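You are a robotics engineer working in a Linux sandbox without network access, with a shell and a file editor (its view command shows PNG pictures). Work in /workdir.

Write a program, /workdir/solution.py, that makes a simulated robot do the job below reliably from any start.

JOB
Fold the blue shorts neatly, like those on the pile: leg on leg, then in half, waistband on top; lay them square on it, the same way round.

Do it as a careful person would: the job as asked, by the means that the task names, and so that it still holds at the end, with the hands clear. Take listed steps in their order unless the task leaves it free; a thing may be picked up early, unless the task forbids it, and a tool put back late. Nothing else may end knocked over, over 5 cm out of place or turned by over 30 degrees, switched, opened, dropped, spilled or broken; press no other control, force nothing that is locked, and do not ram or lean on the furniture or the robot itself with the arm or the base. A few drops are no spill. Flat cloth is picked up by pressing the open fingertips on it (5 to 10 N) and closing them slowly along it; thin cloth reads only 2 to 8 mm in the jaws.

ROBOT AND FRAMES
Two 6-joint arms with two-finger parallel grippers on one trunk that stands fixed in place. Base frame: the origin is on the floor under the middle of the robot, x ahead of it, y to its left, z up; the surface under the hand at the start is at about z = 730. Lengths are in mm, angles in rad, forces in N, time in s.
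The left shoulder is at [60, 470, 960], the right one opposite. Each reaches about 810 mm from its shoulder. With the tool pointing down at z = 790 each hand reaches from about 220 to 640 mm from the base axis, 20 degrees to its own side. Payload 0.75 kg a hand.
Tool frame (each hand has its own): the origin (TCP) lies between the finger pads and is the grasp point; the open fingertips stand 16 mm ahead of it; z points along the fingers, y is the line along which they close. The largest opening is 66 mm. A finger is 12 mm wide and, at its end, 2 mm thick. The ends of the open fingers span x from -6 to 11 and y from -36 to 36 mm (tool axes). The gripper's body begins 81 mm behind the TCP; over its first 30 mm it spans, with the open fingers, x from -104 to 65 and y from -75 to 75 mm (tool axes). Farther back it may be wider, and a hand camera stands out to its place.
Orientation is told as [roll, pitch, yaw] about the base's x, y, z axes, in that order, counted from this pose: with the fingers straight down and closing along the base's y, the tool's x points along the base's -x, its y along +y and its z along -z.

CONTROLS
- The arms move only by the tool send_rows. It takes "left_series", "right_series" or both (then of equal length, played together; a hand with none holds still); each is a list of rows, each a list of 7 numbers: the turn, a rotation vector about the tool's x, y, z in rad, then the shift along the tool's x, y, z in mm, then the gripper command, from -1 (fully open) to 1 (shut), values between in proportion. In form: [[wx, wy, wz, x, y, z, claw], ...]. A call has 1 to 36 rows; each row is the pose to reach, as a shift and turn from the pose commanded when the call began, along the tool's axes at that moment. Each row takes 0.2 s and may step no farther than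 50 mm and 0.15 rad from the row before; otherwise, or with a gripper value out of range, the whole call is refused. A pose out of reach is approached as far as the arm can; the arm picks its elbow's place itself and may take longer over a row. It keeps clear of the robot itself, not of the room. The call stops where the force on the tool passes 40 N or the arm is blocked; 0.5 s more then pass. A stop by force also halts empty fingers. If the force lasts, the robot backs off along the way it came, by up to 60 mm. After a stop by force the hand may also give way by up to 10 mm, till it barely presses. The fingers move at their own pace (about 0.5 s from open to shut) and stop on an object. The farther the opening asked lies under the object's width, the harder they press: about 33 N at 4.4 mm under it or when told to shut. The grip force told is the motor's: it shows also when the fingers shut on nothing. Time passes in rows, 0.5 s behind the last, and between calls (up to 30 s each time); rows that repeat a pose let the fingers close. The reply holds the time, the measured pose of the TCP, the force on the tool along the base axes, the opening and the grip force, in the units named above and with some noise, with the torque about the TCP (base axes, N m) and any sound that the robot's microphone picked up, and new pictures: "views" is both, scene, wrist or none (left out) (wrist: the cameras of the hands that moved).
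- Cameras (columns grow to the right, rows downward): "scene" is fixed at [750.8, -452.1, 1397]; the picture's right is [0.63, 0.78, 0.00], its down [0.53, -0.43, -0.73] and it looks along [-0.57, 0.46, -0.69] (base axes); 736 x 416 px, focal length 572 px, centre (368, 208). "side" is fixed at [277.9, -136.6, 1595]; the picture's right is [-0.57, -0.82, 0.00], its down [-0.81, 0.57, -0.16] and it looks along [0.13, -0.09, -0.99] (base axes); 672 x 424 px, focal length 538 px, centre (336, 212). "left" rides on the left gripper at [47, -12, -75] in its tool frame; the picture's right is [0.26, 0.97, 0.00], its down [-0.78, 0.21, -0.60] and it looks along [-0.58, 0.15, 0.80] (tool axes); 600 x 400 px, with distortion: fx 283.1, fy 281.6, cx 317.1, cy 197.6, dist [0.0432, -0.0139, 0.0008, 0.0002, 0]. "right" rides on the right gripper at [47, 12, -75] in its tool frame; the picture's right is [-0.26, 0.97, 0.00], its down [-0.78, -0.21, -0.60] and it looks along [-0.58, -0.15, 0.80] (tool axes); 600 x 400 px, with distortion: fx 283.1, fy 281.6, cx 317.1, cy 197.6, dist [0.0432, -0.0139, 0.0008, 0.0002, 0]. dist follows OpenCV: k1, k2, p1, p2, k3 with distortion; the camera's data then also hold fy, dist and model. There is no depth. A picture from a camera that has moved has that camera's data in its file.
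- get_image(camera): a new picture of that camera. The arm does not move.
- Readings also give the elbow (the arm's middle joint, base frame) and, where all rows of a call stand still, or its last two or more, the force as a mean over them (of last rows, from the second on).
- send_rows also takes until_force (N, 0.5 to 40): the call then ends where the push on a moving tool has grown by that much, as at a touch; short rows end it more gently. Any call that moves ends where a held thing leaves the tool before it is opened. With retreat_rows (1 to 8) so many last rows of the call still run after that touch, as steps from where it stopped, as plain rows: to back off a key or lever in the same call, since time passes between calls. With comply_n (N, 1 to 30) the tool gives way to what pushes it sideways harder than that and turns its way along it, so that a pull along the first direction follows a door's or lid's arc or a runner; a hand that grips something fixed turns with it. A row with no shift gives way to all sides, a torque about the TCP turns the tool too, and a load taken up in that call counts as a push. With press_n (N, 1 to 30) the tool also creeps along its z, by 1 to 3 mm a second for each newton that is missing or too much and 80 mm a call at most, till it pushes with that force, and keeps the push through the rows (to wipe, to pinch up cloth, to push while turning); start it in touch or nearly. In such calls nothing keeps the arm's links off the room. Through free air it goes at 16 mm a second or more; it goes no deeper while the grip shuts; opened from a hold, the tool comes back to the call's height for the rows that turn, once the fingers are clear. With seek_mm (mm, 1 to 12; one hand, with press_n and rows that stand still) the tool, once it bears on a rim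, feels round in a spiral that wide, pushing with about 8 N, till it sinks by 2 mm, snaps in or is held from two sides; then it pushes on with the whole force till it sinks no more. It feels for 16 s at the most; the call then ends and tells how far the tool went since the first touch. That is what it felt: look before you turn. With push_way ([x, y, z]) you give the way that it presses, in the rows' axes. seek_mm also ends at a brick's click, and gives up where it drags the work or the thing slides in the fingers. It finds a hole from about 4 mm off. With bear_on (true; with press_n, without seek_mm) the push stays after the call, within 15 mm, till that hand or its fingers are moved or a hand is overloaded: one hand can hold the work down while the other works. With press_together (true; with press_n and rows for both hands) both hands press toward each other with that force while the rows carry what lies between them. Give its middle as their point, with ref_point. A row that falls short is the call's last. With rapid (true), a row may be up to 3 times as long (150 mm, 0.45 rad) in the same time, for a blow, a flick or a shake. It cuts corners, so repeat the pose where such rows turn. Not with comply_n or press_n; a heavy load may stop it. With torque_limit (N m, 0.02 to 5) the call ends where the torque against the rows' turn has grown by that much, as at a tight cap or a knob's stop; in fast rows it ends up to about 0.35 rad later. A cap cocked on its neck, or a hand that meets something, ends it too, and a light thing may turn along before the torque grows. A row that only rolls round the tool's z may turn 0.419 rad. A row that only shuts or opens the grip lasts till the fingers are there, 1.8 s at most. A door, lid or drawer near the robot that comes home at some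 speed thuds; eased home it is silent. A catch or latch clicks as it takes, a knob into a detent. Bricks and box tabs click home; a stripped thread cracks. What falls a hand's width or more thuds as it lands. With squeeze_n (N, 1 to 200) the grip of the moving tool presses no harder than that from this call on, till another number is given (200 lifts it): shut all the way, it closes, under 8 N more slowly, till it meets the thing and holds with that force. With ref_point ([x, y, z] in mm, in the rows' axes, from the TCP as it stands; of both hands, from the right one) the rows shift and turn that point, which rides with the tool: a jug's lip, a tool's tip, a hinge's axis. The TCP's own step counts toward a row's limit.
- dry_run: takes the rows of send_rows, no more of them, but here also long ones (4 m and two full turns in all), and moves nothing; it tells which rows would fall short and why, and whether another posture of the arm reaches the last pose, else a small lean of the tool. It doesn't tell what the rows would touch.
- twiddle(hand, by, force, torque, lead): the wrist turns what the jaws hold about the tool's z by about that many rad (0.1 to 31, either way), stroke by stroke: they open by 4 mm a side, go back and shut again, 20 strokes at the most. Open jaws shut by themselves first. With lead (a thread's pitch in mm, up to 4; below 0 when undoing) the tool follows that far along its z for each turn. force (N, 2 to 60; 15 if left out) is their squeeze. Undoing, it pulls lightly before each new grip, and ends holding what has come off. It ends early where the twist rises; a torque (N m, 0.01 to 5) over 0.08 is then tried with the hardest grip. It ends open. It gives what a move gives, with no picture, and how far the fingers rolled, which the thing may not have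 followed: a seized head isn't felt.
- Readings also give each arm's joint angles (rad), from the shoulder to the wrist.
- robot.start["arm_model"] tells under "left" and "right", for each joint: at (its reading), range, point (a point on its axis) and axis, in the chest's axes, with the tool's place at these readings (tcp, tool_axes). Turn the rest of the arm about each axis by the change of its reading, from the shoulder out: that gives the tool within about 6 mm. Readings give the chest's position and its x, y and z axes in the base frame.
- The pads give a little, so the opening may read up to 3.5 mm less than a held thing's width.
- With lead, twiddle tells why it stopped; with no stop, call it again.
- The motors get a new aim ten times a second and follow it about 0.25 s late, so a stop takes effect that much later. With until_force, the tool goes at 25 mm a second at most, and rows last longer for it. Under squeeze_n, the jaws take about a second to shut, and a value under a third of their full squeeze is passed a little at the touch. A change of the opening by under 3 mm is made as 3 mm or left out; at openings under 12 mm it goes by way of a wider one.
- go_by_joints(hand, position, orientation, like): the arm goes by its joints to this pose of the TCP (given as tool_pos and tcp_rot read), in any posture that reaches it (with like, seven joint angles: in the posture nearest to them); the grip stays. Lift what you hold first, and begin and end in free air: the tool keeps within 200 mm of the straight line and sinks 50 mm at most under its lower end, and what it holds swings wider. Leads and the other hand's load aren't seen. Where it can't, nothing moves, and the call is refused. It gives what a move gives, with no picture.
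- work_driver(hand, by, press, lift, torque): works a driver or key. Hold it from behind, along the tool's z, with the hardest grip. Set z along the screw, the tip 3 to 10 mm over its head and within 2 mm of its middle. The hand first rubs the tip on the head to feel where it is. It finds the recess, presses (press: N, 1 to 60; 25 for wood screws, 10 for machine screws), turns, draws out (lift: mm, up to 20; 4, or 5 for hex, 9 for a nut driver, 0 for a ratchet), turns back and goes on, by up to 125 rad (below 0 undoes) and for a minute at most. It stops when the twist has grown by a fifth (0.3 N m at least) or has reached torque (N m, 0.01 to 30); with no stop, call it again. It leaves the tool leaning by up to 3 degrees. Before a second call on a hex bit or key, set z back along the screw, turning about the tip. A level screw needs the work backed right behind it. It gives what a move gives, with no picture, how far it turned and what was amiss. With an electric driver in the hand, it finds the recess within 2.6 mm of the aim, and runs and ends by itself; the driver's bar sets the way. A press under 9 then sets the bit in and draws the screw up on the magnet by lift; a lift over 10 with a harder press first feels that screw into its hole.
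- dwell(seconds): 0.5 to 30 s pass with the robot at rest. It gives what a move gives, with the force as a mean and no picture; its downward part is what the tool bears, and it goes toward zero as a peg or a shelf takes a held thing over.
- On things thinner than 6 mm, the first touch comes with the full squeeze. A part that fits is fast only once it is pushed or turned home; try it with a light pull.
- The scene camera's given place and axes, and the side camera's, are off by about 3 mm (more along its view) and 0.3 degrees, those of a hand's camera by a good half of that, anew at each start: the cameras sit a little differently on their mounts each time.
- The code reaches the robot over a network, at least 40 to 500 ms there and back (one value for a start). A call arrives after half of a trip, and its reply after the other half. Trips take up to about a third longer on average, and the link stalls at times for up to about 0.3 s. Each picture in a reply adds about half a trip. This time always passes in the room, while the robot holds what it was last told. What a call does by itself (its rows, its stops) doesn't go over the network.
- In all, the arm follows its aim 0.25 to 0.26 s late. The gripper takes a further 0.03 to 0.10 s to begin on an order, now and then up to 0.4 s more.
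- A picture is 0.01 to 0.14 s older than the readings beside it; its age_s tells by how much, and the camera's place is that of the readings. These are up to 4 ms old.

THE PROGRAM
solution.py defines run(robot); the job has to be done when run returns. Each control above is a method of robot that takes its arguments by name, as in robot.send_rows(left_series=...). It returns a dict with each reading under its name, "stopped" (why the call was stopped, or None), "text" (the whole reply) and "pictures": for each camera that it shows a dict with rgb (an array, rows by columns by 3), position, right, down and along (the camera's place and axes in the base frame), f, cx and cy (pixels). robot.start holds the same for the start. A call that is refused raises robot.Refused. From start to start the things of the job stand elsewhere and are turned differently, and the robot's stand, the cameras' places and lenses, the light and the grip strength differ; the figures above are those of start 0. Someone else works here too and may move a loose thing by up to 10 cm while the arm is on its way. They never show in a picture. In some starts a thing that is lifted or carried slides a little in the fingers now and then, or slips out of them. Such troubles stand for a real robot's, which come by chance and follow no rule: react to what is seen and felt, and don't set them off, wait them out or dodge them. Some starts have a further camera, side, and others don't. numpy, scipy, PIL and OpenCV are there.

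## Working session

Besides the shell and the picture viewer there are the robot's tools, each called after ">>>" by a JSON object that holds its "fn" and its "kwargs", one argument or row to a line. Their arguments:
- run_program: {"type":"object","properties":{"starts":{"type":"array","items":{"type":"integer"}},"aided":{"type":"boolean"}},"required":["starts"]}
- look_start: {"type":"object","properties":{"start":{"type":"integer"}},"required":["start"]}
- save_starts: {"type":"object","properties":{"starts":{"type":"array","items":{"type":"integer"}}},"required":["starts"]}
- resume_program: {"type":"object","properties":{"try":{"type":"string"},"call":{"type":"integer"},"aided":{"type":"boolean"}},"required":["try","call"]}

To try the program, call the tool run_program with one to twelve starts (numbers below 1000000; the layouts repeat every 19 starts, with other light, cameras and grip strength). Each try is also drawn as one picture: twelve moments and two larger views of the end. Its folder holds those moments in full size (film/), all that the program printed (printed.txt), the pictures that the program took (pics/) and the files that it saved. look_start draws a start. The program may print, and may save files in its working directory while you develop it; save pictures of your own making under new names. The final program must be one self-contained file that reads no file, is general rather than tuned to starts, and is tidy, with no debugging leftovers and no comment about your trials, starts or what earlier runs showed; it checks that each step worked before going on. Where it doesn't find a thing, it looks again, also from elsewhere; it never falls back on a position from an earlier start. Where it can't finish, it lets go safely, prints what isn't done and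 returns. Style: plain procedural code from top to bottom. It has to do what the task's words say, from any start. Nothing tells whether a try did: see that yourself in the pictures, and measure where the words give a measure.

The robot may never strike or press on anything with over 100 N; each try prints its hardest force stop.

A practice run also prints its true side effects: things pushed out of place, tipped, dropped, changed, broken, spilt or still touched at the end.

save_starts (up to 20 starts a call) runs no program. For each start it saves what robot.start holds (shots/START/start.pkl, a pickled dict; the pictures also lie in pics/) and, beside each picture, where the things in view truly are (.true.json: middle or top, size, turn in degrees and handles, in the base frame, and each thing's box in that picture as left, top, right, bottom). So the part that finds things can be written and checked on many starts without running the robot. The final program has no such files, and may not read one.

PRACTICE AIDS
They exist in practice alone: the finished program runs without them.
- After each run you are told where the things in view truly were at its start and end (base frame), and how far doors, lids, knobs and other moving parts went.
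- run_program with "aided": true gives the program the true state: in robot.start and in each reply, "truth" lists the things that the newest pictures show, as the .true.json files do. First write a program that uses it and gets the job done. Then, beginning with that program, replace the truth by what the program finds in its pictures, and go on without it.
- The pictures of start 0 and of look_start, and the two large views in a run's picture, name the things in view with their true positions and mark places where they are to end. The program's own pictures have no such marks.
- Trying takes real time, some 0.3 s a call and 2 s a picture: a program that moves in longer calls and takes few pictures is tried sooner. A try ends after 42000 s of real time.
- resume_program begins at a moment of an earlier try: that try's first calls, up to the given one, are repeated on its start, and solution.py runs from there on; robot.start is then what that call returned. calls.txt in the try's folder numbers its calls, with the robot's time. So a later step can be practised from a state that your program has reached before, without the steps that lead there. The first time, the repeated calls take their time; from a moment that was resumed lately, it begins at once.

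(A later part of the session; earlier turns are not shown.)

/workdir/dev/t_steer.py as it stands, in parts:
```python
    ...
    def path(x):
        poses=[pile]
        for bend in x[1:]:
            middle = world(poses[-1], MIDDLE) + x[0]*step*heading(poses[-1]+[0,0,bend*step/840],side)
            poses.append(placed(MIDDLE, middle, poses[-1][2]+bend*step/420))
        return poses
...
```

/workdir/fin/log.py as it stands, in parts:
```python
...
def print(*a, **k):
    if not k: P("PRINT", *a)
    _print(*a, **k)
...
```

```bash
cd /workdir && sed -n 720,1100p solution.py
```

```text
# A corner is let go this far short: brushing it out carries it on, and the lower leg is to show a little,
# or it would escape the next pinch.
CORNER_INSET = {LEFT: 10.0, RIGHT: 23.0}


def turn_spread(robot, shorts, pile, centre):
    """Slides the spread shorts through a quarter turn, which brings both corners of one side within reach."""
    for _ in range(6):
        if shorts[2] < 0.45:
            goal = placed(CENTRE, (615, min(105, centre + 165)), 0.77)
            spots, stretch = {LEFT: (410, 105), RIGHT: (140, -185)}, 26
        else:
            goal = placed(CENTRE, (580, -40), 1.62)
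            spots, stretch = {LEFT: (140, 255), RIGHT: (112, -120)}, 6
        goal = clear_of(pile, SPREAD, goal, 25)
        if shorts[2] > 1.4 and apart(shorts, goal, SPREAD) < 60 and world(shorts, CORNER[RIGHT])[0] > 242:
            return shorts
        poses = swing(shorts, goal, 9)
        slide(robot, SPREAD, poses[:2] + [clear_of(pile, SPREAD, pose, 12) for pose in poses[2:]], spots, TABLE + 2, stretch)
        shorts = locate(robot, OVER_TURNED, "blue", SPREAD, TABLE + 3, (shorts[2] + 3 * goal[2]) / 4)
    raise Failed("the shorts couldn't be turned")


def grip_corners(robot, shorts):
    """Pinches the near corners of waist and hem. Tells the shorts' pose and how much cloth each hand has bitten."""
    bite, missing = {}, HANDS
    for opening in (34.0, 40.0, 40.0, 46.0):
        edges = {hand: (CORNER[hand], 1, CORNER_YAW[hand], 1.5) for hand in missing}
        try:
            pinch(robot, SPREAD, shorts, edges, TABLE + 2, opening, beside=9, force=7, pace=OPEN, follow=0)
        except Failed as why:
            print("A pinch was cut short:", why)
            release(robot, HANDS, 40.0)
            shorts, missing = locate(robot, OVER_TURNED, "blue", SPREAD, TABLE + 3, shorts[2]), HANDS
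            continue
        bite.update({hand: opening - 9 for hand in missing})
        missing = [hand for hand in missing if not holds(hand, 1)]
        if not missing:
            return shorts, bite
        release(robot, missing, 40.0, {hand: 12 * leftward(shorts) for hand in missing})
    raise Failed("the corners couldn't be pinched")


def lead_corners(robot, pose, span, hem, waist, **options):
    """Leads the held corners, span apart, through stations of (n, height over the table)."""
    ways = {hand: [] for hand in HANDS}
    for stations in zip(hem, waist):
        half = np.sqrt(span ** 2 - distance(*stations) ** 2) / 2
        for hand, u, (n, up) in zip((RIGHT, LEFT), (243 - half, 243 + half), stations):
            ways[hand].append((at_height(world(pose, (u, n)), TABLE + up), pose[2] + CORNER_YAW[hand]))
    carry(robot, ways, **options)
    if not all(holds(hand, 0.7) for hand in HANDS):
        raise Failed("a corner slipped out")


def lengthened(stations, by):
    """Stations of an arc round the centre seam, moved out from it."""
    return np.array(stations) * (1 + by / np.linalg.norm(stations, axis=1, keepdims=True))


def far_half(views, guess):
    """The pose of the half that lies still, from its outer edges."""
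    points = edge_points(views, "blue", TABLE + 3)
    pose = refine(points[local(guess, points)[:, 1] < -150], HALVED, guess, (45, 12))
    return guess if pose is None else pose


def fold_leg_on_leg(robot, shorts):
    """Draws the shorts nearer by the corners of the near half, and lays that half over on the far one."""
    shorts, bite = grip_corners(robot, shorts)
    free = {hand: CORNER[hand][1] - bite[hand] for hand in HANDS}
    span = np.hypot(CORNER[LEFT][0] - CORNER[RIGHT][0], free[LEFT] - free[RIGHT]) + 12
    pose = placed(CENTRE, (375, world(shorts, CENTRE)[1]), (shorts[2] + np.pi / 2) / 2)
    rise = ([(125, 135), (195, 255), (110, 280)], [(40, 80), (102, 160), (58, 180)])
    fall = ([(10, 282), (-40, 260), (-120, 203), (-200, 128)], [(5, 175), (-26, 156), (-70, 120), (-118, 78)])
    for hem, waist in (rise, fall):
        hem, waist = lengthened(hem, free[RIGHT] - 294), lengthened(waist, free[LEFT] - 177)
        lead_corners(robot, pose, span, hem, waist, hold=2, views="both")
        views = last_views()
        pose = far_half(views, pose)

    corners = {RIGHT: np.array([0.0, -318.0]), LEFT: np.array([481.0, -198.0])}
    for hand in HANDS:
        offset = offset_seen(views, hand, HALVED, pose, corners[hand], TABLE + 3)
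        if offset is not None:
            corners[hand] += offset @ axes(pose[2]).T
    pose = placed(CENTRE, world(pose, ((corners[LEFT][0] + corners[RIGHT][0]) / 2, 0)), pose[2])
    hem, waist = (corners[hand][1] + CORNER_INSET[hand] + bite[hand] / 2 for hand in (RIGHT, LEFT))
    trim(HANDS)
    lead_corners(robot, pose, span, [(hem + 26, 62), (hem + 8, 30)], [(waist + 18, 42), (waist + 6, 25)], hold=1)
    trim(HANDS)
    lead_corners(robot, pose, span, [(hem, 15)], [(waist, 15)], hold=1)
    release(robot, HANDS, 30.0, {hand: -50 * leftward(pose) for hand in HANDS}, (0, 0, 0, 0, 2))
    return locate(robot, OVER_CROSSWISE, "blue", HALVED, TABLE + 4, pose[2])


def turn_back(robot, halved, pile, centre):
    """Slides the halved shorts back to lie the pile's way round, and to the left."""
    goal = np.array([228.0, min(288, centre + 405), 0.0])
    for _ in range(4):
        poses = glide(halved, goal, (225, -135), 10)
        poses[1:] = [clear_of(pile, HALVED, pose, 12) for pose in poses[1:]]
        slide(robot, HALVED, poses, {LEFT: (390, -75), RIGHT: (95, -165)}, TABLE + 5, 12)
        halved = locate(robot, OVER_HALVED, "blue", HALVED, TABLE + 4, halved[2] / 4)
        if apart(halved, goal, HALVED) < 45:
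            return halved
    raise Failed("the halved shorts couldn't be turned back")


# ---------------------------------------------------------------- moving the pile

RED_TOP, BLUE_TOP = ("red", PILE_EDGE), ("blue", PACKET_EDGE)
# For the pile's left side (1) and its right side (-1): the spot where the fingertips meet it, how far that face is
# turned against the top shorts, and how far the hand leans away from it.
FACES = {1: ((136.0, 0.0), -0.04, 0.48), -1: ((126.0, -312.0), -0.11, 0.3)}
TIGHTEST_BEND = 420.0       # the least radius of a curve that the pile follows


def heading(pile, side):
    """The way that the pile goes when it is pushed on this side."""
    return -side * unit(pile[2] + FACES[side][1] + np.pi / 2)


def way_left(pile, goal, side):
    return (world(goal, MIDDLE) - world(pile, MIDDLE)) @ heading(pile, side)


def steered(pile, goal, side):
    """Poses along the gentle curve that brings a pile, pushed on this side, nearest to the goal."""
    step = way_left(pile, goal, side) / 10

    def curve(x):
        poses = [pile]
        for bend in x[1:] * step / TIGHTEST_BEND:
            middle = world(poses[-1], MIDDLE) + x[0] * step * heading(poses[-1] + [0, 0, bend / 2], side)
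            poses.append(placed(MIDDLE, middle, poses[-1][2] + bend))
        return poses

    def residuals(x):
        end = curve(x)[-1]
        return np.r_[(world(end, MIDDLE) - world(goal, MIDDLE)) * [1, 2], 160 * (end[2] - goal[2]), 2 * x[1:]]

    return curve(least_squares(residuals, np.r_[1, np.zeros(10)], bounds=([0.5] + [-1] * 10, [1.5] + [1] * 10)).x)


def pusher(pile, side, gap, z):
    """The open right hand at a gap from one side of the pile, leaning away from what lies on top."""
    spot, skew, lean = FACES[side]
    tip = at_height(world(pile, spot) - gap * heading(pile, side), z)
    angle = pile[2] + skew
    tools = [pointing(angle + np.pi / 2, tilt, angle - side * np.pi / 2) for tilt in np.arange(lean, -0.3, -0.02)]
    return tip, first_in_reach(RIGHT, tip, tools, 12), OPEN


def push_along(robot, poses, side):
    """Pushes the pile through the poses, low enough for the fingertips to meet the lowest shorts."""
    try:
        move(robot, {RIGHT: [pusher(poses[0], side, 34, z) for z in (900, TABLE + 12)]}, hold=1)
        z = TABLE + 5
        for part in np.array_split(poses, 3):
            if state["reply"]["right_force"][2] > 7:       # the fingertips bear on the table
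                z = max(where(RIGHT)[0][2], z) + 2
            else:
                trim([RIGHT])
            move(robot, {RIGHT: [pusher(pose, side, 0, z) for pose in part]}, 25)
    except Failed as why:
        print("Pushing the pile was cut short:", why)
    tip, back = state["plan"][RIGHT][0], -heading(poses[-1], side)
    move(robot, {RIGHT: [(tip + at_height(30 * back, 12),), (tip + at_height(45 * back, 160),)]})


def locate_top(robot, pile, top):
    """The pose of the shorts on top of the pile, given as (colour, level)."""
    return locate(robot, over_pile(pile), top[0], FOLDED, top[1], pile[2])


def push_pile(robot, pile, goal, side, top, seen):
    """Pushes the pile towards a pose, keeping track of it by its top shorts, last seen at seen. Tells where it ends."""
    under, twist = local(seen, pile[:2]), pile[2] - seen[2]
    for stroke in range(5):
        if way_left(pile, goal, side) < 14 + 2 * stroke:
            break
        poses = steered(pile, goal, side)
        if way_left(pile, goal, side) > 220:
            poses = poses[:7]
        push_along(robot, poses, side)
        seen = locate_top(robot, poses[-1], top)
        pile = np.r_[world(seen, under), seen[2] + twist]
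    return pile


def fetch_pile(robot, home, halved):
    """Pushes the pile up beside the halved shorts, where both hands reach over it."""
    goal = np.array([np.clip(home[0] - 15, 234, 255), world(halved, (10, -350))[1], halved[2] + 0.05])
    pile = push_pile(robot, home, goal, -1, RED_TOP, home)
    if apart(pile, goal, FOLDED[:2]) > 80 or pile[0] < 200:
        raise Failed("the pile couldn't be brought near")
    return pile


def return_pile(robot, pile, home, top):
    """Pushes the pile back to where it stood."""
    go_to(robot, {LEFT: ASIDE[LEFT]})
    seen = locate_top(robot, pile, top)
    pile = push_pile(robot, seen if top is RED_TOP else pile, home, 1, top, seen)
    if distance(world(pile, MIDDLE), world(home, MIDDLE)) > 45 or abs(pile[2] - home[2]) > 0.45:
        raise Failed("the pile isn't quite back in its place")


# ---------------------------------------------------------------- in half, onto the pile

FOLD_EDGES = {LEFT: (np.array([227.5, 0.0]), 1, 0.0, 4), RIGHT: (np.array([231.0, -282.0]), -1, 0.0, 4)}
# The opening, how far beside the edge the outer finger lands, and the least that the cloth must read in the jaws.
FOLD_GRIPS = ((46.0, 9, 3.1), (52.0, 10, 2.5), (58.0, 11, 1.5))
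FOLD_MIDDLE = -144.0                    # n of the point midway between the hands
FOLD_TAUT = 9.0                         # the hands are drawn apart by this much
FLAP_END = {LEFT: 286.0, RIGHT: 281.0}  # where the waist would end on the pile if the pinch took up no cloth
CLEARANCE = 28.0                        # of the hanging shorts over the pile
# Stations of the hands: how far from their last place, and how high over the pile. The waist lands beyond the pile and is
# drawn up onto it, which smooths it; the hands still bear most of the weight then, or the pile would be drawn along.
DRAPE = ((254, 252), (243, 175), (150, 150), (85, 115), (48, 92), (18, 48), (0, 16))


def has_both_legs(robot, halved, spot):
    """Draws the open edge, held at the spot, a little up and inward. Tells whether no leg has stayed on the table."""
    carry(robot, {RIGHT: [(at_height(world(halved, spot + [0, 20]), TABLE + 42), halved[2])]}, hold=2, views="wrist")
    tip = where(RIGHT)[0]
    beside_tip = world(np.r_[tip[:2], halved[2]], grid(np.arange(-10.0, 0, 2), np.arange(-32.0, -15, 2)))
    bare = evidence(last_views(), "blue", beside_tip, tip[2] - 5) < -0.5
    return bare.mean() > 0.08


def lift_fold_line(robot, halved):
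    """Pinches both ends of the line of the second fold, and lifts them. Tells the shorts' pose and the spots held."""
    for opening, beside, width in FOLD_GRIPS:
        try:
            pinch(robot, HALVED, halved, FOLD_EDGES, TABLE + 5, opening, beside, force=9, pace=8, follow=0.45)
        except Failed as why:
            print("A pinch was cut short:", why)
            release(robot, HANDS, opening)
        else:
            spots = {hand: local(halved, where(hand)[0][:2]) for hand in HANDS}
            places = {hand: world(halved, spots[hand]) for hand in HANDS}
            if all(holds(hand, width) for hand in HANDS) and has_both_legs(robot, halved, spots[RIGHT]):
                ways = {hand: [(at_height(places[hand], TABLE + 140), halved[2])] for hand in HANDS}
                carry(robot, ways, hold=2, views="both")
                if all(holds(hand, width - 0.7) for hand in HANDS):
                    return halved, spots
            carry(robot, {hand: [(at_height(places[hand], TABLE + 12), halved[2])] for hand in HANDS})
            release(robot, HANDS, 50.0, {LEFT: 45 * leftward(halved), RIGHT: -30 * leftward(halved)}, (4, 6, 8, 8, 10))
        halved = locate(robot, OVER_HALVED, "blue", HALVED, TABLE + 4, halved[2])
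    raise Failed("the halved shorts couldn't be lifted")


def lay_on_pile(robot, halved, pile):
    """Carries the shorts by their fold line over the pile and lays them on it from the far side. Tells the pile's pose."""
    halved, spots = lift_fold_line(robot, halved)
    views = last_views()
    if mismatch(views, "red", FOLDED, pile, PILE_EDGE) > 0.15:
        moved = find(views, "red", FOLDED, PILE_EDGE, pile[2])
        pile = pile if moved is None else moved
    half = (spots[LEFT][1] - spots[RIGHT][1] + FOLD_TAUT) / 2
    last = {hand: np.array([FLAP_END[hand] - LENGTH + spots[hand][0], FOLD_MIDDLE + side * half])
            for hand, side in zip(HANDS, (1, -1))}
    clear = LENGTH - min(spot[0] for spot in spots.values()) + CLEARANCE

    def lead(stations, hold):
        carry(robot, {hand: [(at_height(world(pile, last[hand] + [ahead, 0]), PILE_TOP + up), pile[2])
                             for ahead, up in stations] for hand in HANDS}, hold=hold)
        if not all(holds(hand, 1.5) for hand in HANDS):
            raise Failed("the shorts slipped out")

    carry(robot, {hand: [(at_height(world(halved, spots[hand]), PILE_TOP + clear), halved[2])] for hand in HANDS})
    lead([(DRAPE[0][0] - 35, clear), DRAPE[0]], 2)
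    for stations in (DRAPE[1:2], DRAPE[2:-1], DRAPE[-1:], DRAPE[-1:]):
        trim(HANDS)
        lead(stations, 1)
    release(robot, HANDS, 56.0, {LEFT: 50 * leftward(pile), RIGHT: -50 * leftward(pile)}, (0, 0, 2, 4, 6))
    return pile


# ---------------------------------------------------------------- square on the pile

def pile_beneath(views, pile):
    """The pile's pose, from as much of its red edges as shows under the blue shorts."""
    points = edge_points(views, "red", PILE_EDGE)
    return pile + np.r_[shift_onto(points[np.abs(outside(FOLDED, local(pile, points))) < 45], FOLDED, pile, 5), 0]


def overhangs(views, pile):
    """How far the blue shorts stand out over the pile on each side that is seen."""
    u, n = local(pile, edge_points(views, "blue", PACKET_EDGE)).T
    sides = {"near": (-u, np.abs(n + 145) < 120), "far": (u - 280, np.abs(n + 100) < 85),
             "left": (n - 2, np.abs(u - 140) < 130), "right": (-313 - n, np.abs(u - 165) < 55)}
    seen = {name: out[along & (np.abs(out) < 45)] for name, (out, along) in sides.items()}
    return {name: np.percentile(out, 88) for name, out in seen.items() if len(out) > 20}


def measure(robot, pile):
    """Looks at the shorts on the pile. Tells the pile's pose and the overhangs."""
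    views = []
    for posts in (round_pile(pile), HIGH_ROUND):
        views += look(robot, *posts)
        pile = pile_beneath(views, pile)
        out = overhangs(views, pile)
        if len(out) == 4:
            return pile, out
    raise Failed("the folded shorts aren't seen to lie on the pile")


def spread_to_width(robot, pile):
    """Strokes the waist part to the left and the hems to the right while the shorts are narrower than the pile."""
    pile, out = measure(robot, pile)
    for _ in range(2):
        if out["left"] + out["right"] > -13:
            break
        left = 10 + np.clip(-out["left"], 0, 16)        # the soft arms use up the first part of a stroke
        right = 22 + np.clip(-out["right"], -10, 24)
        poses = [pile + np.r_[share * (left - right) / 2 * leftward(pile), 0] for share in (0, 1 / 3, 2 / 3, 1, 1)]
        slide(robot, FOLDED, poses, {LEFT: (238, -50), RIGHT: (156, -284 - out["right"])}, PILE_TOP + 10, left + right, 20.0)
        pile, out = measure(robot, pile)
    return pile, out


def check_square(out):
    errors = {**{f"{name} edge": value for name, value in out.items()},
              "length": out["near"] + out["far"], "width": out["left"] + out["right"]}
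    worst = max(errors, key=lambda name: abs(errors[name]))
    if abs(errors[worst]) > 25:
        raise Failed(f"their {worst} is {abs(errors[worst]):.0f} mm off the pile's")


# ---------------------------------------------------------------- the job

def let_go(robot):
    """Lowers what the hands still hold, opens them and takes them up and aside."""
    try:
        holding = [hand for hand in HANDS if holds(hand, 0.7) and state["plan"][hand][0][2] > PILE_TOP + 45]
        if holding:
            plans = {hand: state["plan"][hand] for hand in holding}
            tips = {hand: at_height(tip, PILE_TOP + 40) for hand, (tip, _, _) in plans.items()}
            move(robot, {hand: [(tips[hand], within_reach(hand, tips[hand], plans[hand][1]))] for hand in holding}, 30)
        low = [hand for hand in HANDS if state["plan"][hand][0][2] < 900]
        if low:
            release(robot, low, 50.0)
        go_to(robot, ASIDE)
    except Failed as why:
        print("The hands couldn't be taken aside:", why)


def run(robot):
    start = robot.start
    state.update(reply=start, model=start["arm_model"], cameras=list(start["pictures"]), aim={}, trim={})
    state["plan"] = {hand: (None, None, OPEN) for hand in HANDS}
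    state["error"] = {camera: np.zeros(len(ARM_DOUBT if camera in HANDS else MOUNT_DOUBT)) for camera in state["cameras"]}
    for hand in HANDS:
        take_bearings(hand)

    home, top = None, RED_TOP
    try:
        shorts, pile = survey(robot)
        centre = world(shorts, CENTRE)[1]
        shorts = turn_spread(robot, shorts, pile, centre)
        halved = fold_leg_on_leg(robot, shorts)
        halved = turn_back(robot, halved, pile, centre)
        home = pile = locate_top(robot, pile, top)
        pile = fetch_pile(robot, home, halved)
        pile, top = lay_on_pile(robot, halved, pile), BLUE_TOP
        pile, out = spread_to_width(robot, pile)
        check_square(out)
    except Failed as why:
        print("The shorts don't lie neatly folded on the pile:", why)
        let_go(robot)

    if home is not None:
        try:
            return_pile(robot, pile, home, top)
        except Failed as why:
            print("The pile isn't put back:", why)
            let_go(robot)
```

```bash
cd /workdir && cat > dev/t_044.py <<'E'
import numpy as np
D={
300:([381,-637],[[442,-796],[457,-820],[525,-711],[528,-692]],[537,-513],[390,-659],-92,[381,-667],None),
301:([426,-653],[[472,-818],[515,-825],[577,-715],[572,-708]],[578,-522],[436,-663],-89,[427,-673],([431,-660],[423,-661])),
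302:([373,-482],[[419,-662],[448,-666],[507,-556],[510,-544]],[524,-368],[385,-512],-94,[375,-516],None),
303:([393,-572],[[423,-746],[449,-748],[526,-666],[530,-653]],[562,-472],[395,-593],-101,[388,-592],([396,-590],[393,-581])),
304:([484,-593],[[559,-748],[571,-764],[633,-664],[633,-645]],[630,-466],[489,-614],-88,[481,-621],None),
305:([355,-453],[[427,-613],[444,-622],[489,-527],[496,-513]],[500,-331],[359,-472],-93,[352,-477],([361,-463],[353,-461])),
306:([369,-611],[[428,-773],[438,-798],[509,-685],[503,-675]],[519,-494],[377,-643],-93,[366,-648],([383,-641],[375,-642])),
307:([397,-558],[[441,-721],[461,-738],[544,-632],[543,-618]],[554,-439],[408,-573],-92,[398,-582],([404,-567],[396,-566])),
308:([352,-465],[[407,-632],[438,-641],[502,-524],[506,-505]],[496,-325],[364,-484],-88,[355,-493],([373,-480],[366,-481])),
309:([362,-536],[[391,-714],[422,-722],[511,-601],[513,-596]],[528,-412],[382,-560],-91,[373,-570],None),
310:([346,-558],[[406,-720],[414,-739],[501,-619],[503,-607]],[501,-421],[359,-579],-92,[349,-586],None),
311:([405,-562],[[430,-743],[430,-758],[543,-648],[547,-613]],[565,-453],[410,-574],-99,[404,-573],([412,-569],[408,-561])),
}
for k,(m,O,N,r,y,g,h) in D.items():
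    a=np.radians(y+90); A=np.array([[np.cos(a),np.sin(a)],[-np.sin(a),np.cos(a)]])
    L=lambda p:((np.array(p,float)-r)@A.T).round().astype(int).tolist()
    print(k,'mid',L(m),'neck',L(N),'hem',L(O[:2]),'waist',L(O[2:]),'pile moved',None if h is None else (round(float(np.hypot(*(np.array(r)-h[0])))),round(float(np.hypot(*(np.array(g)-h[1]))))))
E
python dev/t_044.py; for k in 300 301 302 303 304 305 306 307 308 309 310 311; do echo $k $(ls runs/044_start$k/pics/*.png | tail -9 | xargs -n1 basename | tr '\n' ' '); done; tail -25 runs/044_start311/calls.txt | cut -c1-160
```

```text
300 mid [-10, 22] neck [142, 151] hem [[57, -135], [73, -159]] waist [[137, -47], [139, -28]] pile moved None
301 mid [-10, 10] neck [144, 139] hem [[33, -156], [76, -163]] waist [[140, -54], [135, -47]] pile moved (6, 13)
302 mid [-14, 29] neck [129, 153] hem [[44, -147], [74, -149]] waist [[125, -35], [127, -23]] pile moved None
303 mid [-6, 20] neck [141, 151] hem [[57, -145], [83, -142]] waist [[143, -47], [144, -33]] pile moved (3, 12)
304 mid [-4, 21] neck [146, 143] hem [[65, -136], [77, -153]] waist [[142, -55], [143, -36]] pile moved None
305 mid [-5, 19] neck [133, 148] hem [[75, -137], [93, -145]] waist [[133, -48], [139, -34]] pile moved (9, 16)
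306 mid [-10, 32] neck [134, 156] hem [[58, -127], [69, -152]] waist [[134, -35], [128, -25]] pile moved (6, 11)
307 mid [-12, 15] neck [141, 139] hem [[38, -147], [59, -163]] waist [[138, -54], [136, -40]] pile moved (7, 16)
308 mid [-11, 19] neck [137, 154] hem [[38, -149], [68, -159]] waist [[137, -45], [141, -26]] pile moved (10, 16)
309 mid [-20, 24] neck [143, 151] hem [[12, -154], [43, -161]] waist [[130, -39], [132, -34]] pile moved None
310 mid [-14, 21] neck [136, 163] hem [[52, -139], [61, -158]] waist [[143, -35], [145, -23]] pile moved None
311 mid [-7, 11] neck [134, 144] hem [[46, -164], [49, -179]] waist [[143, -52], [141, -17]] pile moved (5, 13)
300 113_right.png 114_scene.png 115_side.png 122_right.png 123_scene.png 124_side.png 131_right.png 132_scene.png 133_side.png
301 103_right.png 104_scene.png 105_side.png 112_right.png 113_scene.png 114_side.png 121_right.png 122_scene.png 123_side.png
302 105_right.png 106_scene.png 107_side.png 114_right.png 115_scene.png 116_side.png 123_right.png 124_scene.png 125_side.png
303 115_right.png 116_scene.png 117_side.png 124_right.png 125_scene.png 126_side.png 132_right.png 134_scene.png 135_side.png
304 122_right.png 123_scene.png 124_side.png 131_right.png 132_scene.png 133_side.png 140_right.png 141_scene.png 142_side.png
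305 104_right.png 105_scene.png 106_side.png 113_right.png 114_scene.png 115_side.png 122_right.png 123_scene.png 124_side.png
306 108_right.png 109_scene.png 110_side.png 117_right.png 118_scene.png 119_side.png 126_right.png 127_scene.png 128_side.png
307 110_right.png 111_scene.png 112_side.png 119_right.png 120_scene.png 121_side.png 128_right.png 129_scene.png 130_side.png
308 113_right.png 114_scene.png 115_side.png 122_right.png 123_scene.png 124_side.png 130_right.png 132_scene.png 133_side.png
309 105_right.png 106_scene.png 107_side.png 114_right.png 115_scene.png 116_side.png 123_right.png 124_scene.png 125_side.png
310 118_right.png 119_scene.png 120_side.png 127_right.png 128_scene.png 129_side.png 136_right.png 137_scene.png 138_side.png
311 104_right.png 105_scene.png 106_side.png 113_right.png 114_scene.png 115_side.png 122_right.png 123_scene.png 124_side.png
80 157.5 s send_rows
81 160.8 s send_rows
82 162.5 s send_rows
83 162.6 s get_image
84 162.8 s get_image
85 165.0 s send_rows
86 166.6 s send_rows
87 166.8 s get_image
88 166.9 s get_image
89 171.2 s send_rows
90 173.0 s send_rows
91 174.4 s send_rows
92 175.8 s send_rows
93 177.5 s send_rows
94 180.9 s send_rows
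95 181.1 s get_image
96 181.2 s get_image
97 185.6 s send_rows
98 187.2 s send_rows
99 188.6 s send_rows
100 189.8 s send_rows
101 191.4 s send_rows
102 194.7 s send_rows
103 194.8 s get_image
104 195.0 s get_image
```

View /workdir/runs/044_start311/film.png

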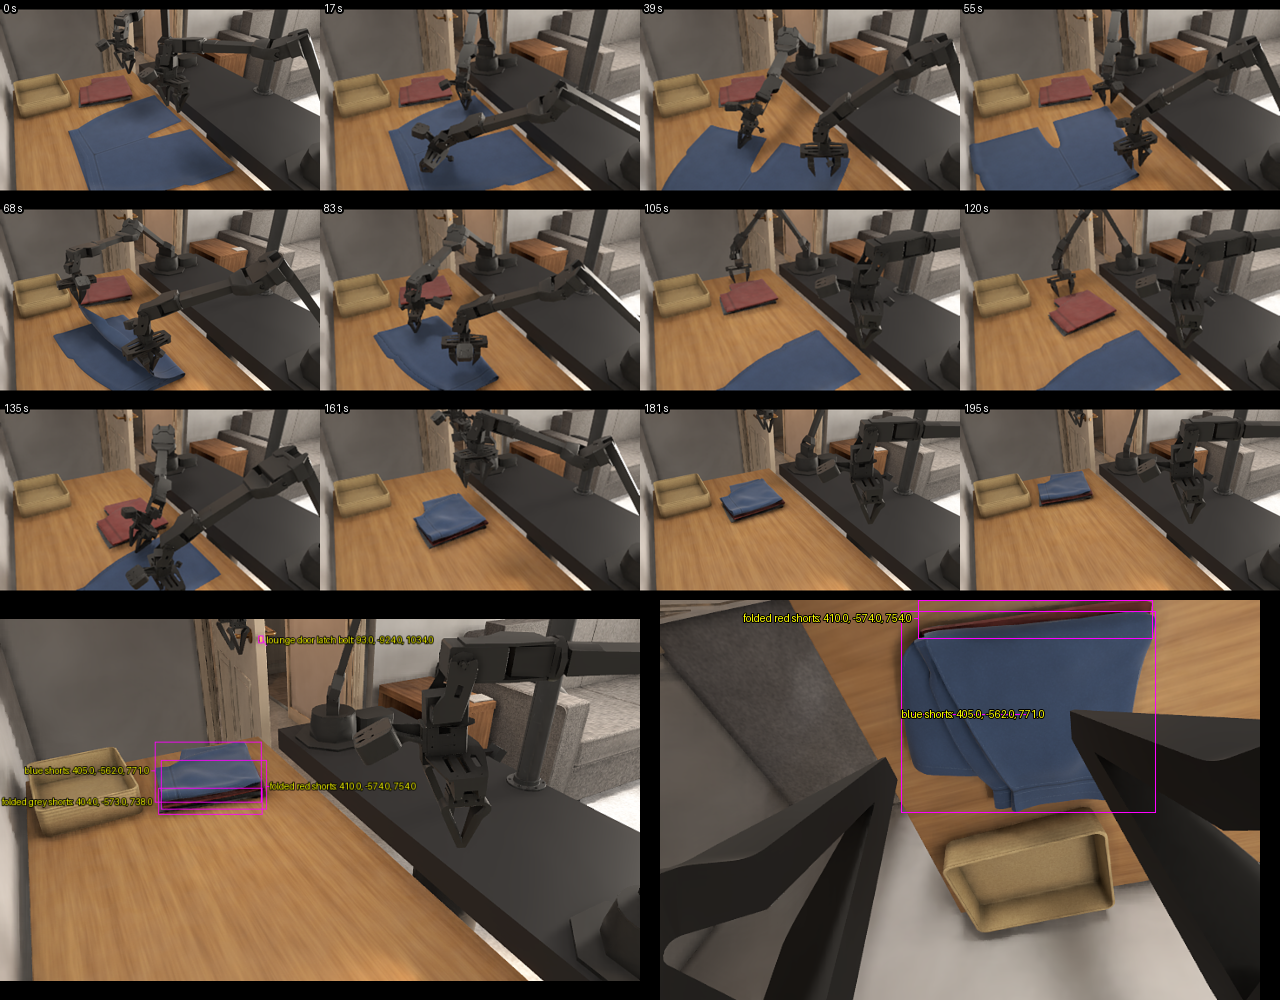

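```bash
cd /workdir && cat dev/sheet.py; python - <<'E'
import cv2, numpy as np
ims=[]
for k in range(300,312):
    im=cv2.imread(f'runs/044_start{k}/film.png')
    c=im[600:1000,660:1260].copy()
    c=np.clip(c*1.3,0,255).astype('u1')
    cv2.putText(c,str(k),(10,390),0,0.9,(255,255,255),2)
    ims.append(c)
cv2.imwrite('pics/e1.png',np.vstack([np.hstack(ims[i:i+3]) for i in (0,3)]))
cv2.imwrite('pics/e2.png',np.vstack([np.hstack(ims[i:i+3]) for i in (6,9)]))
E
```

```text
import sys, cv2, numpy as np, os
out=sys.argv[1]; cols=int(sys.argv[2]); W=int(sys.argv[3]); ims=[]
for f in sys.argv[4:]:
    im=cv2.imread(f)
    H=int(W*0.64); s=min(W/im.shape[1],H/im.shape[0])
    im=cv2.resize(im,None,fx=s,fy=s,interpolation=cv2.INTER_AREA if s<1 else cv2.INTER_CUBIC)
    c=np.zeros((H,W,3),'u1'); c[:im.shape[0],:im.shape[1]]=im[:H,:W]
    cv2.putText(c,os.path.basename(f)[:-4],(5,18),0,0.6,(0,255,255),2); ims.append(c)
while len(ims)%cols: ims.append(np.zeros_like(ims[0]))
cv2.imwrite(out,np.vstack([np.hstack(ims[k:k+cols]) for k in range(0,len(ims),cols)]))
```

View /workdir/pics/e1.png

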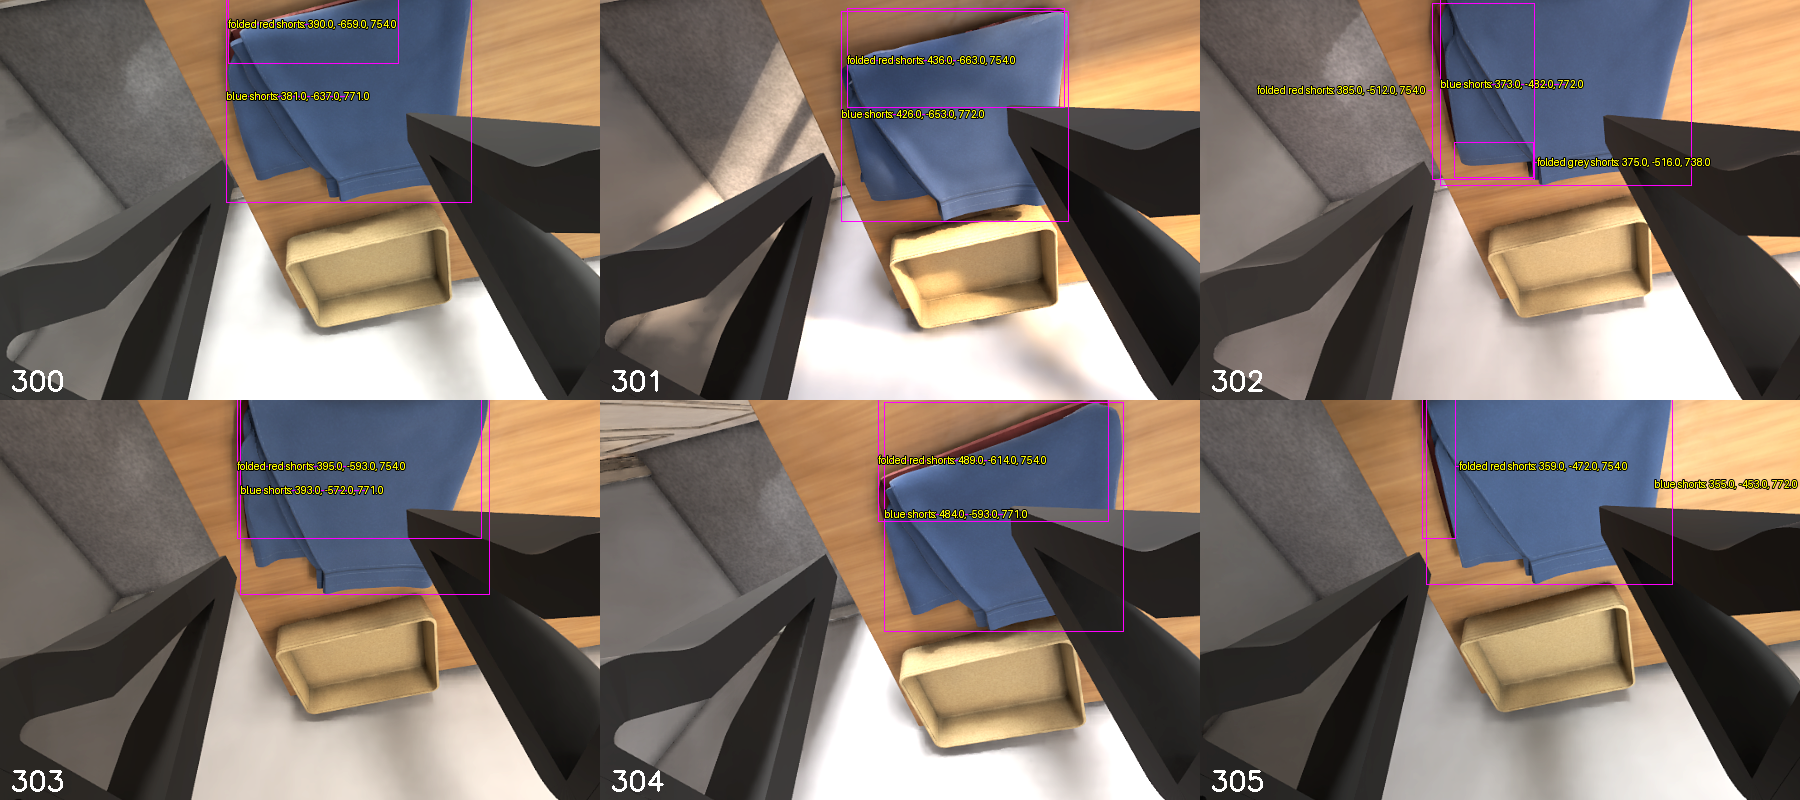

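View /workdir/pics/e2.png

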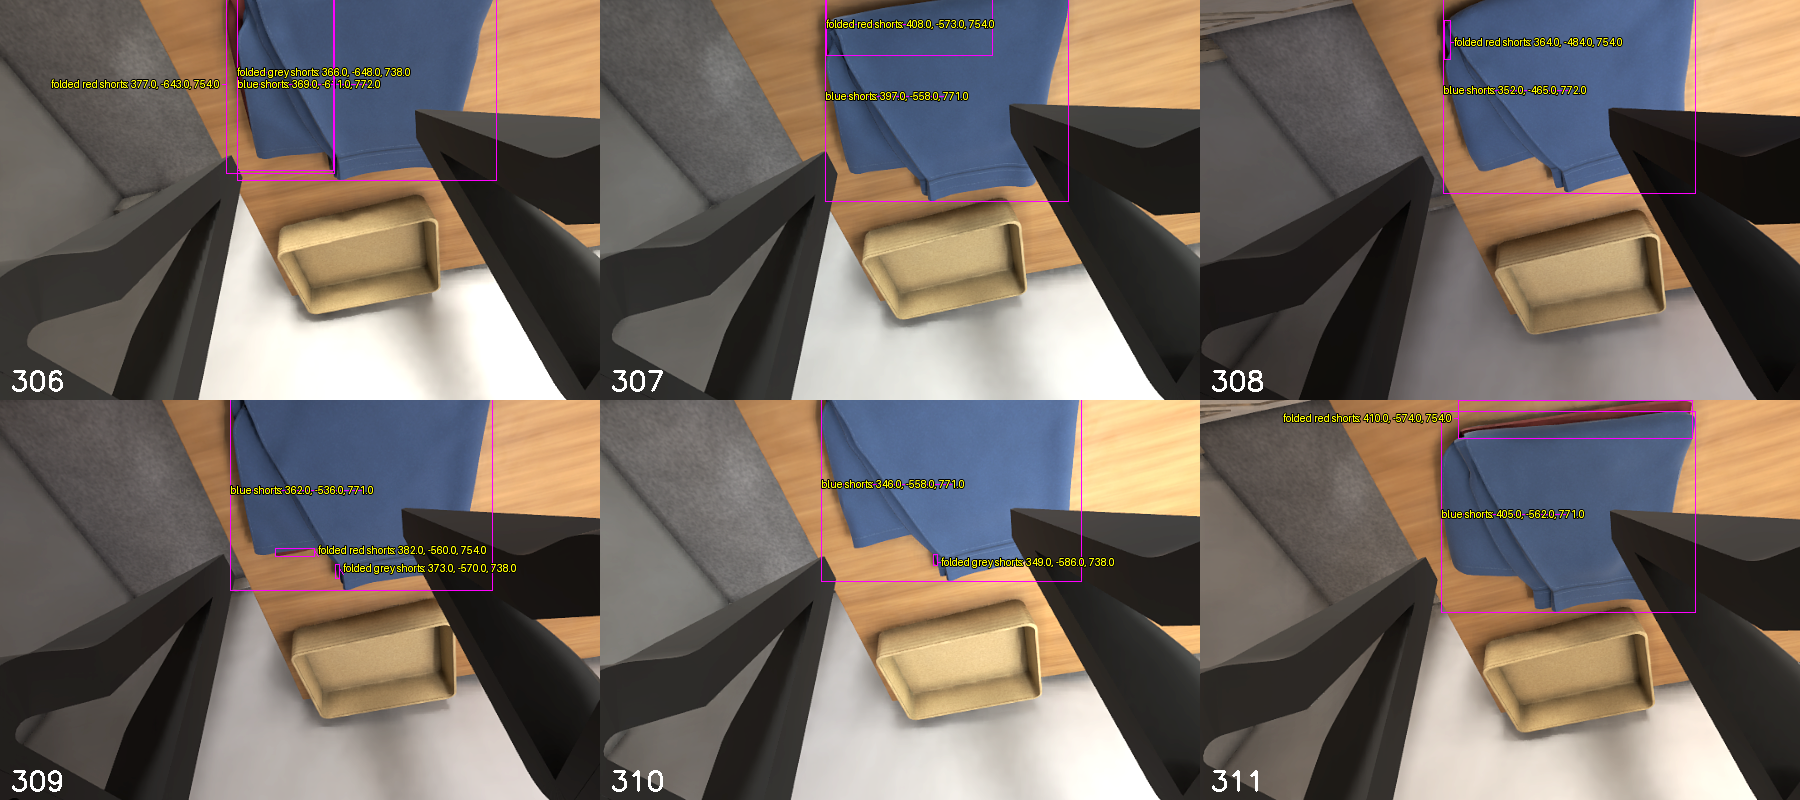

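```bash
cd /workdir && cat dev/ortho.py | head -50; cat > dev/endtop.py <<'E'
# rectified end views in the red pile's true frame, with its box and the 25 mm band
import sys, glob, json, numpy as np, cv2
sys.path.insert(0,'/workdir/dev')
def load(f):
    j=json.load(open(f[:-4]+'.json')); j=j.get('camera',j) if isinstance(j.get('camera',None),dict) else j
    return cv2.imread(f),j
def rect(f,c,yaw,z,s=1.0):
    im,j=load(f); a=np.radians(yaw+90); A=np.array([[np.cos(a),np.sin(a)],[-np.sin(a),np.cos(a)]])
    u=np.arange(200,-200,-1/s); n=np.arange(220,-220,-1/s)
    U,N=np.meshgrid(u,n,indexing='ij'); P=np.stack([U,N],-1)@A+c
    P=np.dstack([P,np.full(U.shape,z)])-j['position']
    q=P@np.array([j['right'],j['down'],j['along']]).T
    px=q[...,:2]/q[...,2:]*j['f']+[j['cx'],j['cy']]
    o=cv2.remap(im,px.astype('f4'),None,cv2.INTER_CUBIC); o=np.clip(o*1.35,0,255).astype('u1')
    T=lambda uu,nn:(int((220-nn)*s),int((200-uu)*s))
    for d,col in ((0,(0,255,255)),(25,(0,255,0)),(-25,(0,255,0))):
        cv2.rectangle(o,T(139+d,158.5+d),T(-139-d,-158.5-d),col,1)
    return o,px,q
E
python - <<'E'
import sys,glob,numpy as np,cv2,io,contextlib
sys.path.insert(0,'/workdir/dev'); import endtop as E
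with contextlib.redirect_stdout(io.StringIO()): import t_044
for cam in ('side','scene'):
    ims=[]
    for k,v in t_044.D.items():
        f=sorted(glob.glob(f'/workdir/runs/044_start{k}/pics/*_{cam}.png'))[-1]
        o,_,_=E.rect(f,v[3],v[4],770); cv2.putText(o,f'{k} {cam}',(5,15),0,0.5,(255,255,255),1); ims.append(o)
    cv2.imwrite(f'/workdir/pics/e_{cam}.png',np.vstack([np.hstack(ims[i:i+4]) for i in (0,4,8)]))
E
```

```text
import numpy as np, cv2
def project(p, P):
    d = P - np.asarray(p['position'])
    z = d@np.asarray(p['along']); x = d@np.asarray(p['right'])/z; y = d@np.asarray(p['down'])/z
    if 'dist' in p:
        k1,k2,p1,p2,k3 = p['dist']; r2=x*x+y*y
        s=1+k1*r2+k2*r2**2+k3*r2**3
        bad = r2>2.5
        x,y = x*s+2*p1*x*y+p2*(r2+2*x*x), y*s+p1*(r2+2*y*y)+2*p2*x*y
        z=np.where(bad,-1,z)
    u=p['cx']+p['f']*x; v=p['cy']+p.get('fy',p['f'])*y
    return np.where(z>0,u,-1e4),np.where(z>0,v,-1e4)
def ortho(p, z, xr=(100,850), yr=(-900,500), s=1.0, rgb=None):
    xs=np.arange(xr[1],xr[0],-s); ys=np.arange(yr[1],yr[0],-s)
    X,Y=np.meshgrid(xs,ys,indexing='ij')
    u,v=project(p,np.stack([X,Y,np.full_like(X,z)],-1))
    return cv2.remap(p['rgb'] if rgb is None else rgb,u.astype('f4'),v.astype('f4'),cv2.INTER_CUBIC)
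def grid(im,xr,yr,s,step=50):
    im=im.copy()
    for x in range(int(np.ceil(xr[0]/step)*step),int(xr[1])+1,step):
        r=int(round((xr[1]-x)/s)); im[r:r+1,::4]=(255,255,0); cv2.putText(im,str(x),(2,r-2),0,0.4,(255,255,0),1)
    for y in range(int(np.ceil(yr[0]/step)*step),int(yr[1])+1,step):
        c=int(round((yr[1]-y)/s)); im[::4,c:c+1]=(255,255,0); cv2.putText(im,str(y),(c+2,12),0,0.4,(255,255,0),1)
    return im
import json
def load(f):
    p=json.load(open(f[:-4]+'.json')); p['rgb']=cv2.imread(f)[...,::-1].copy(); return p
```

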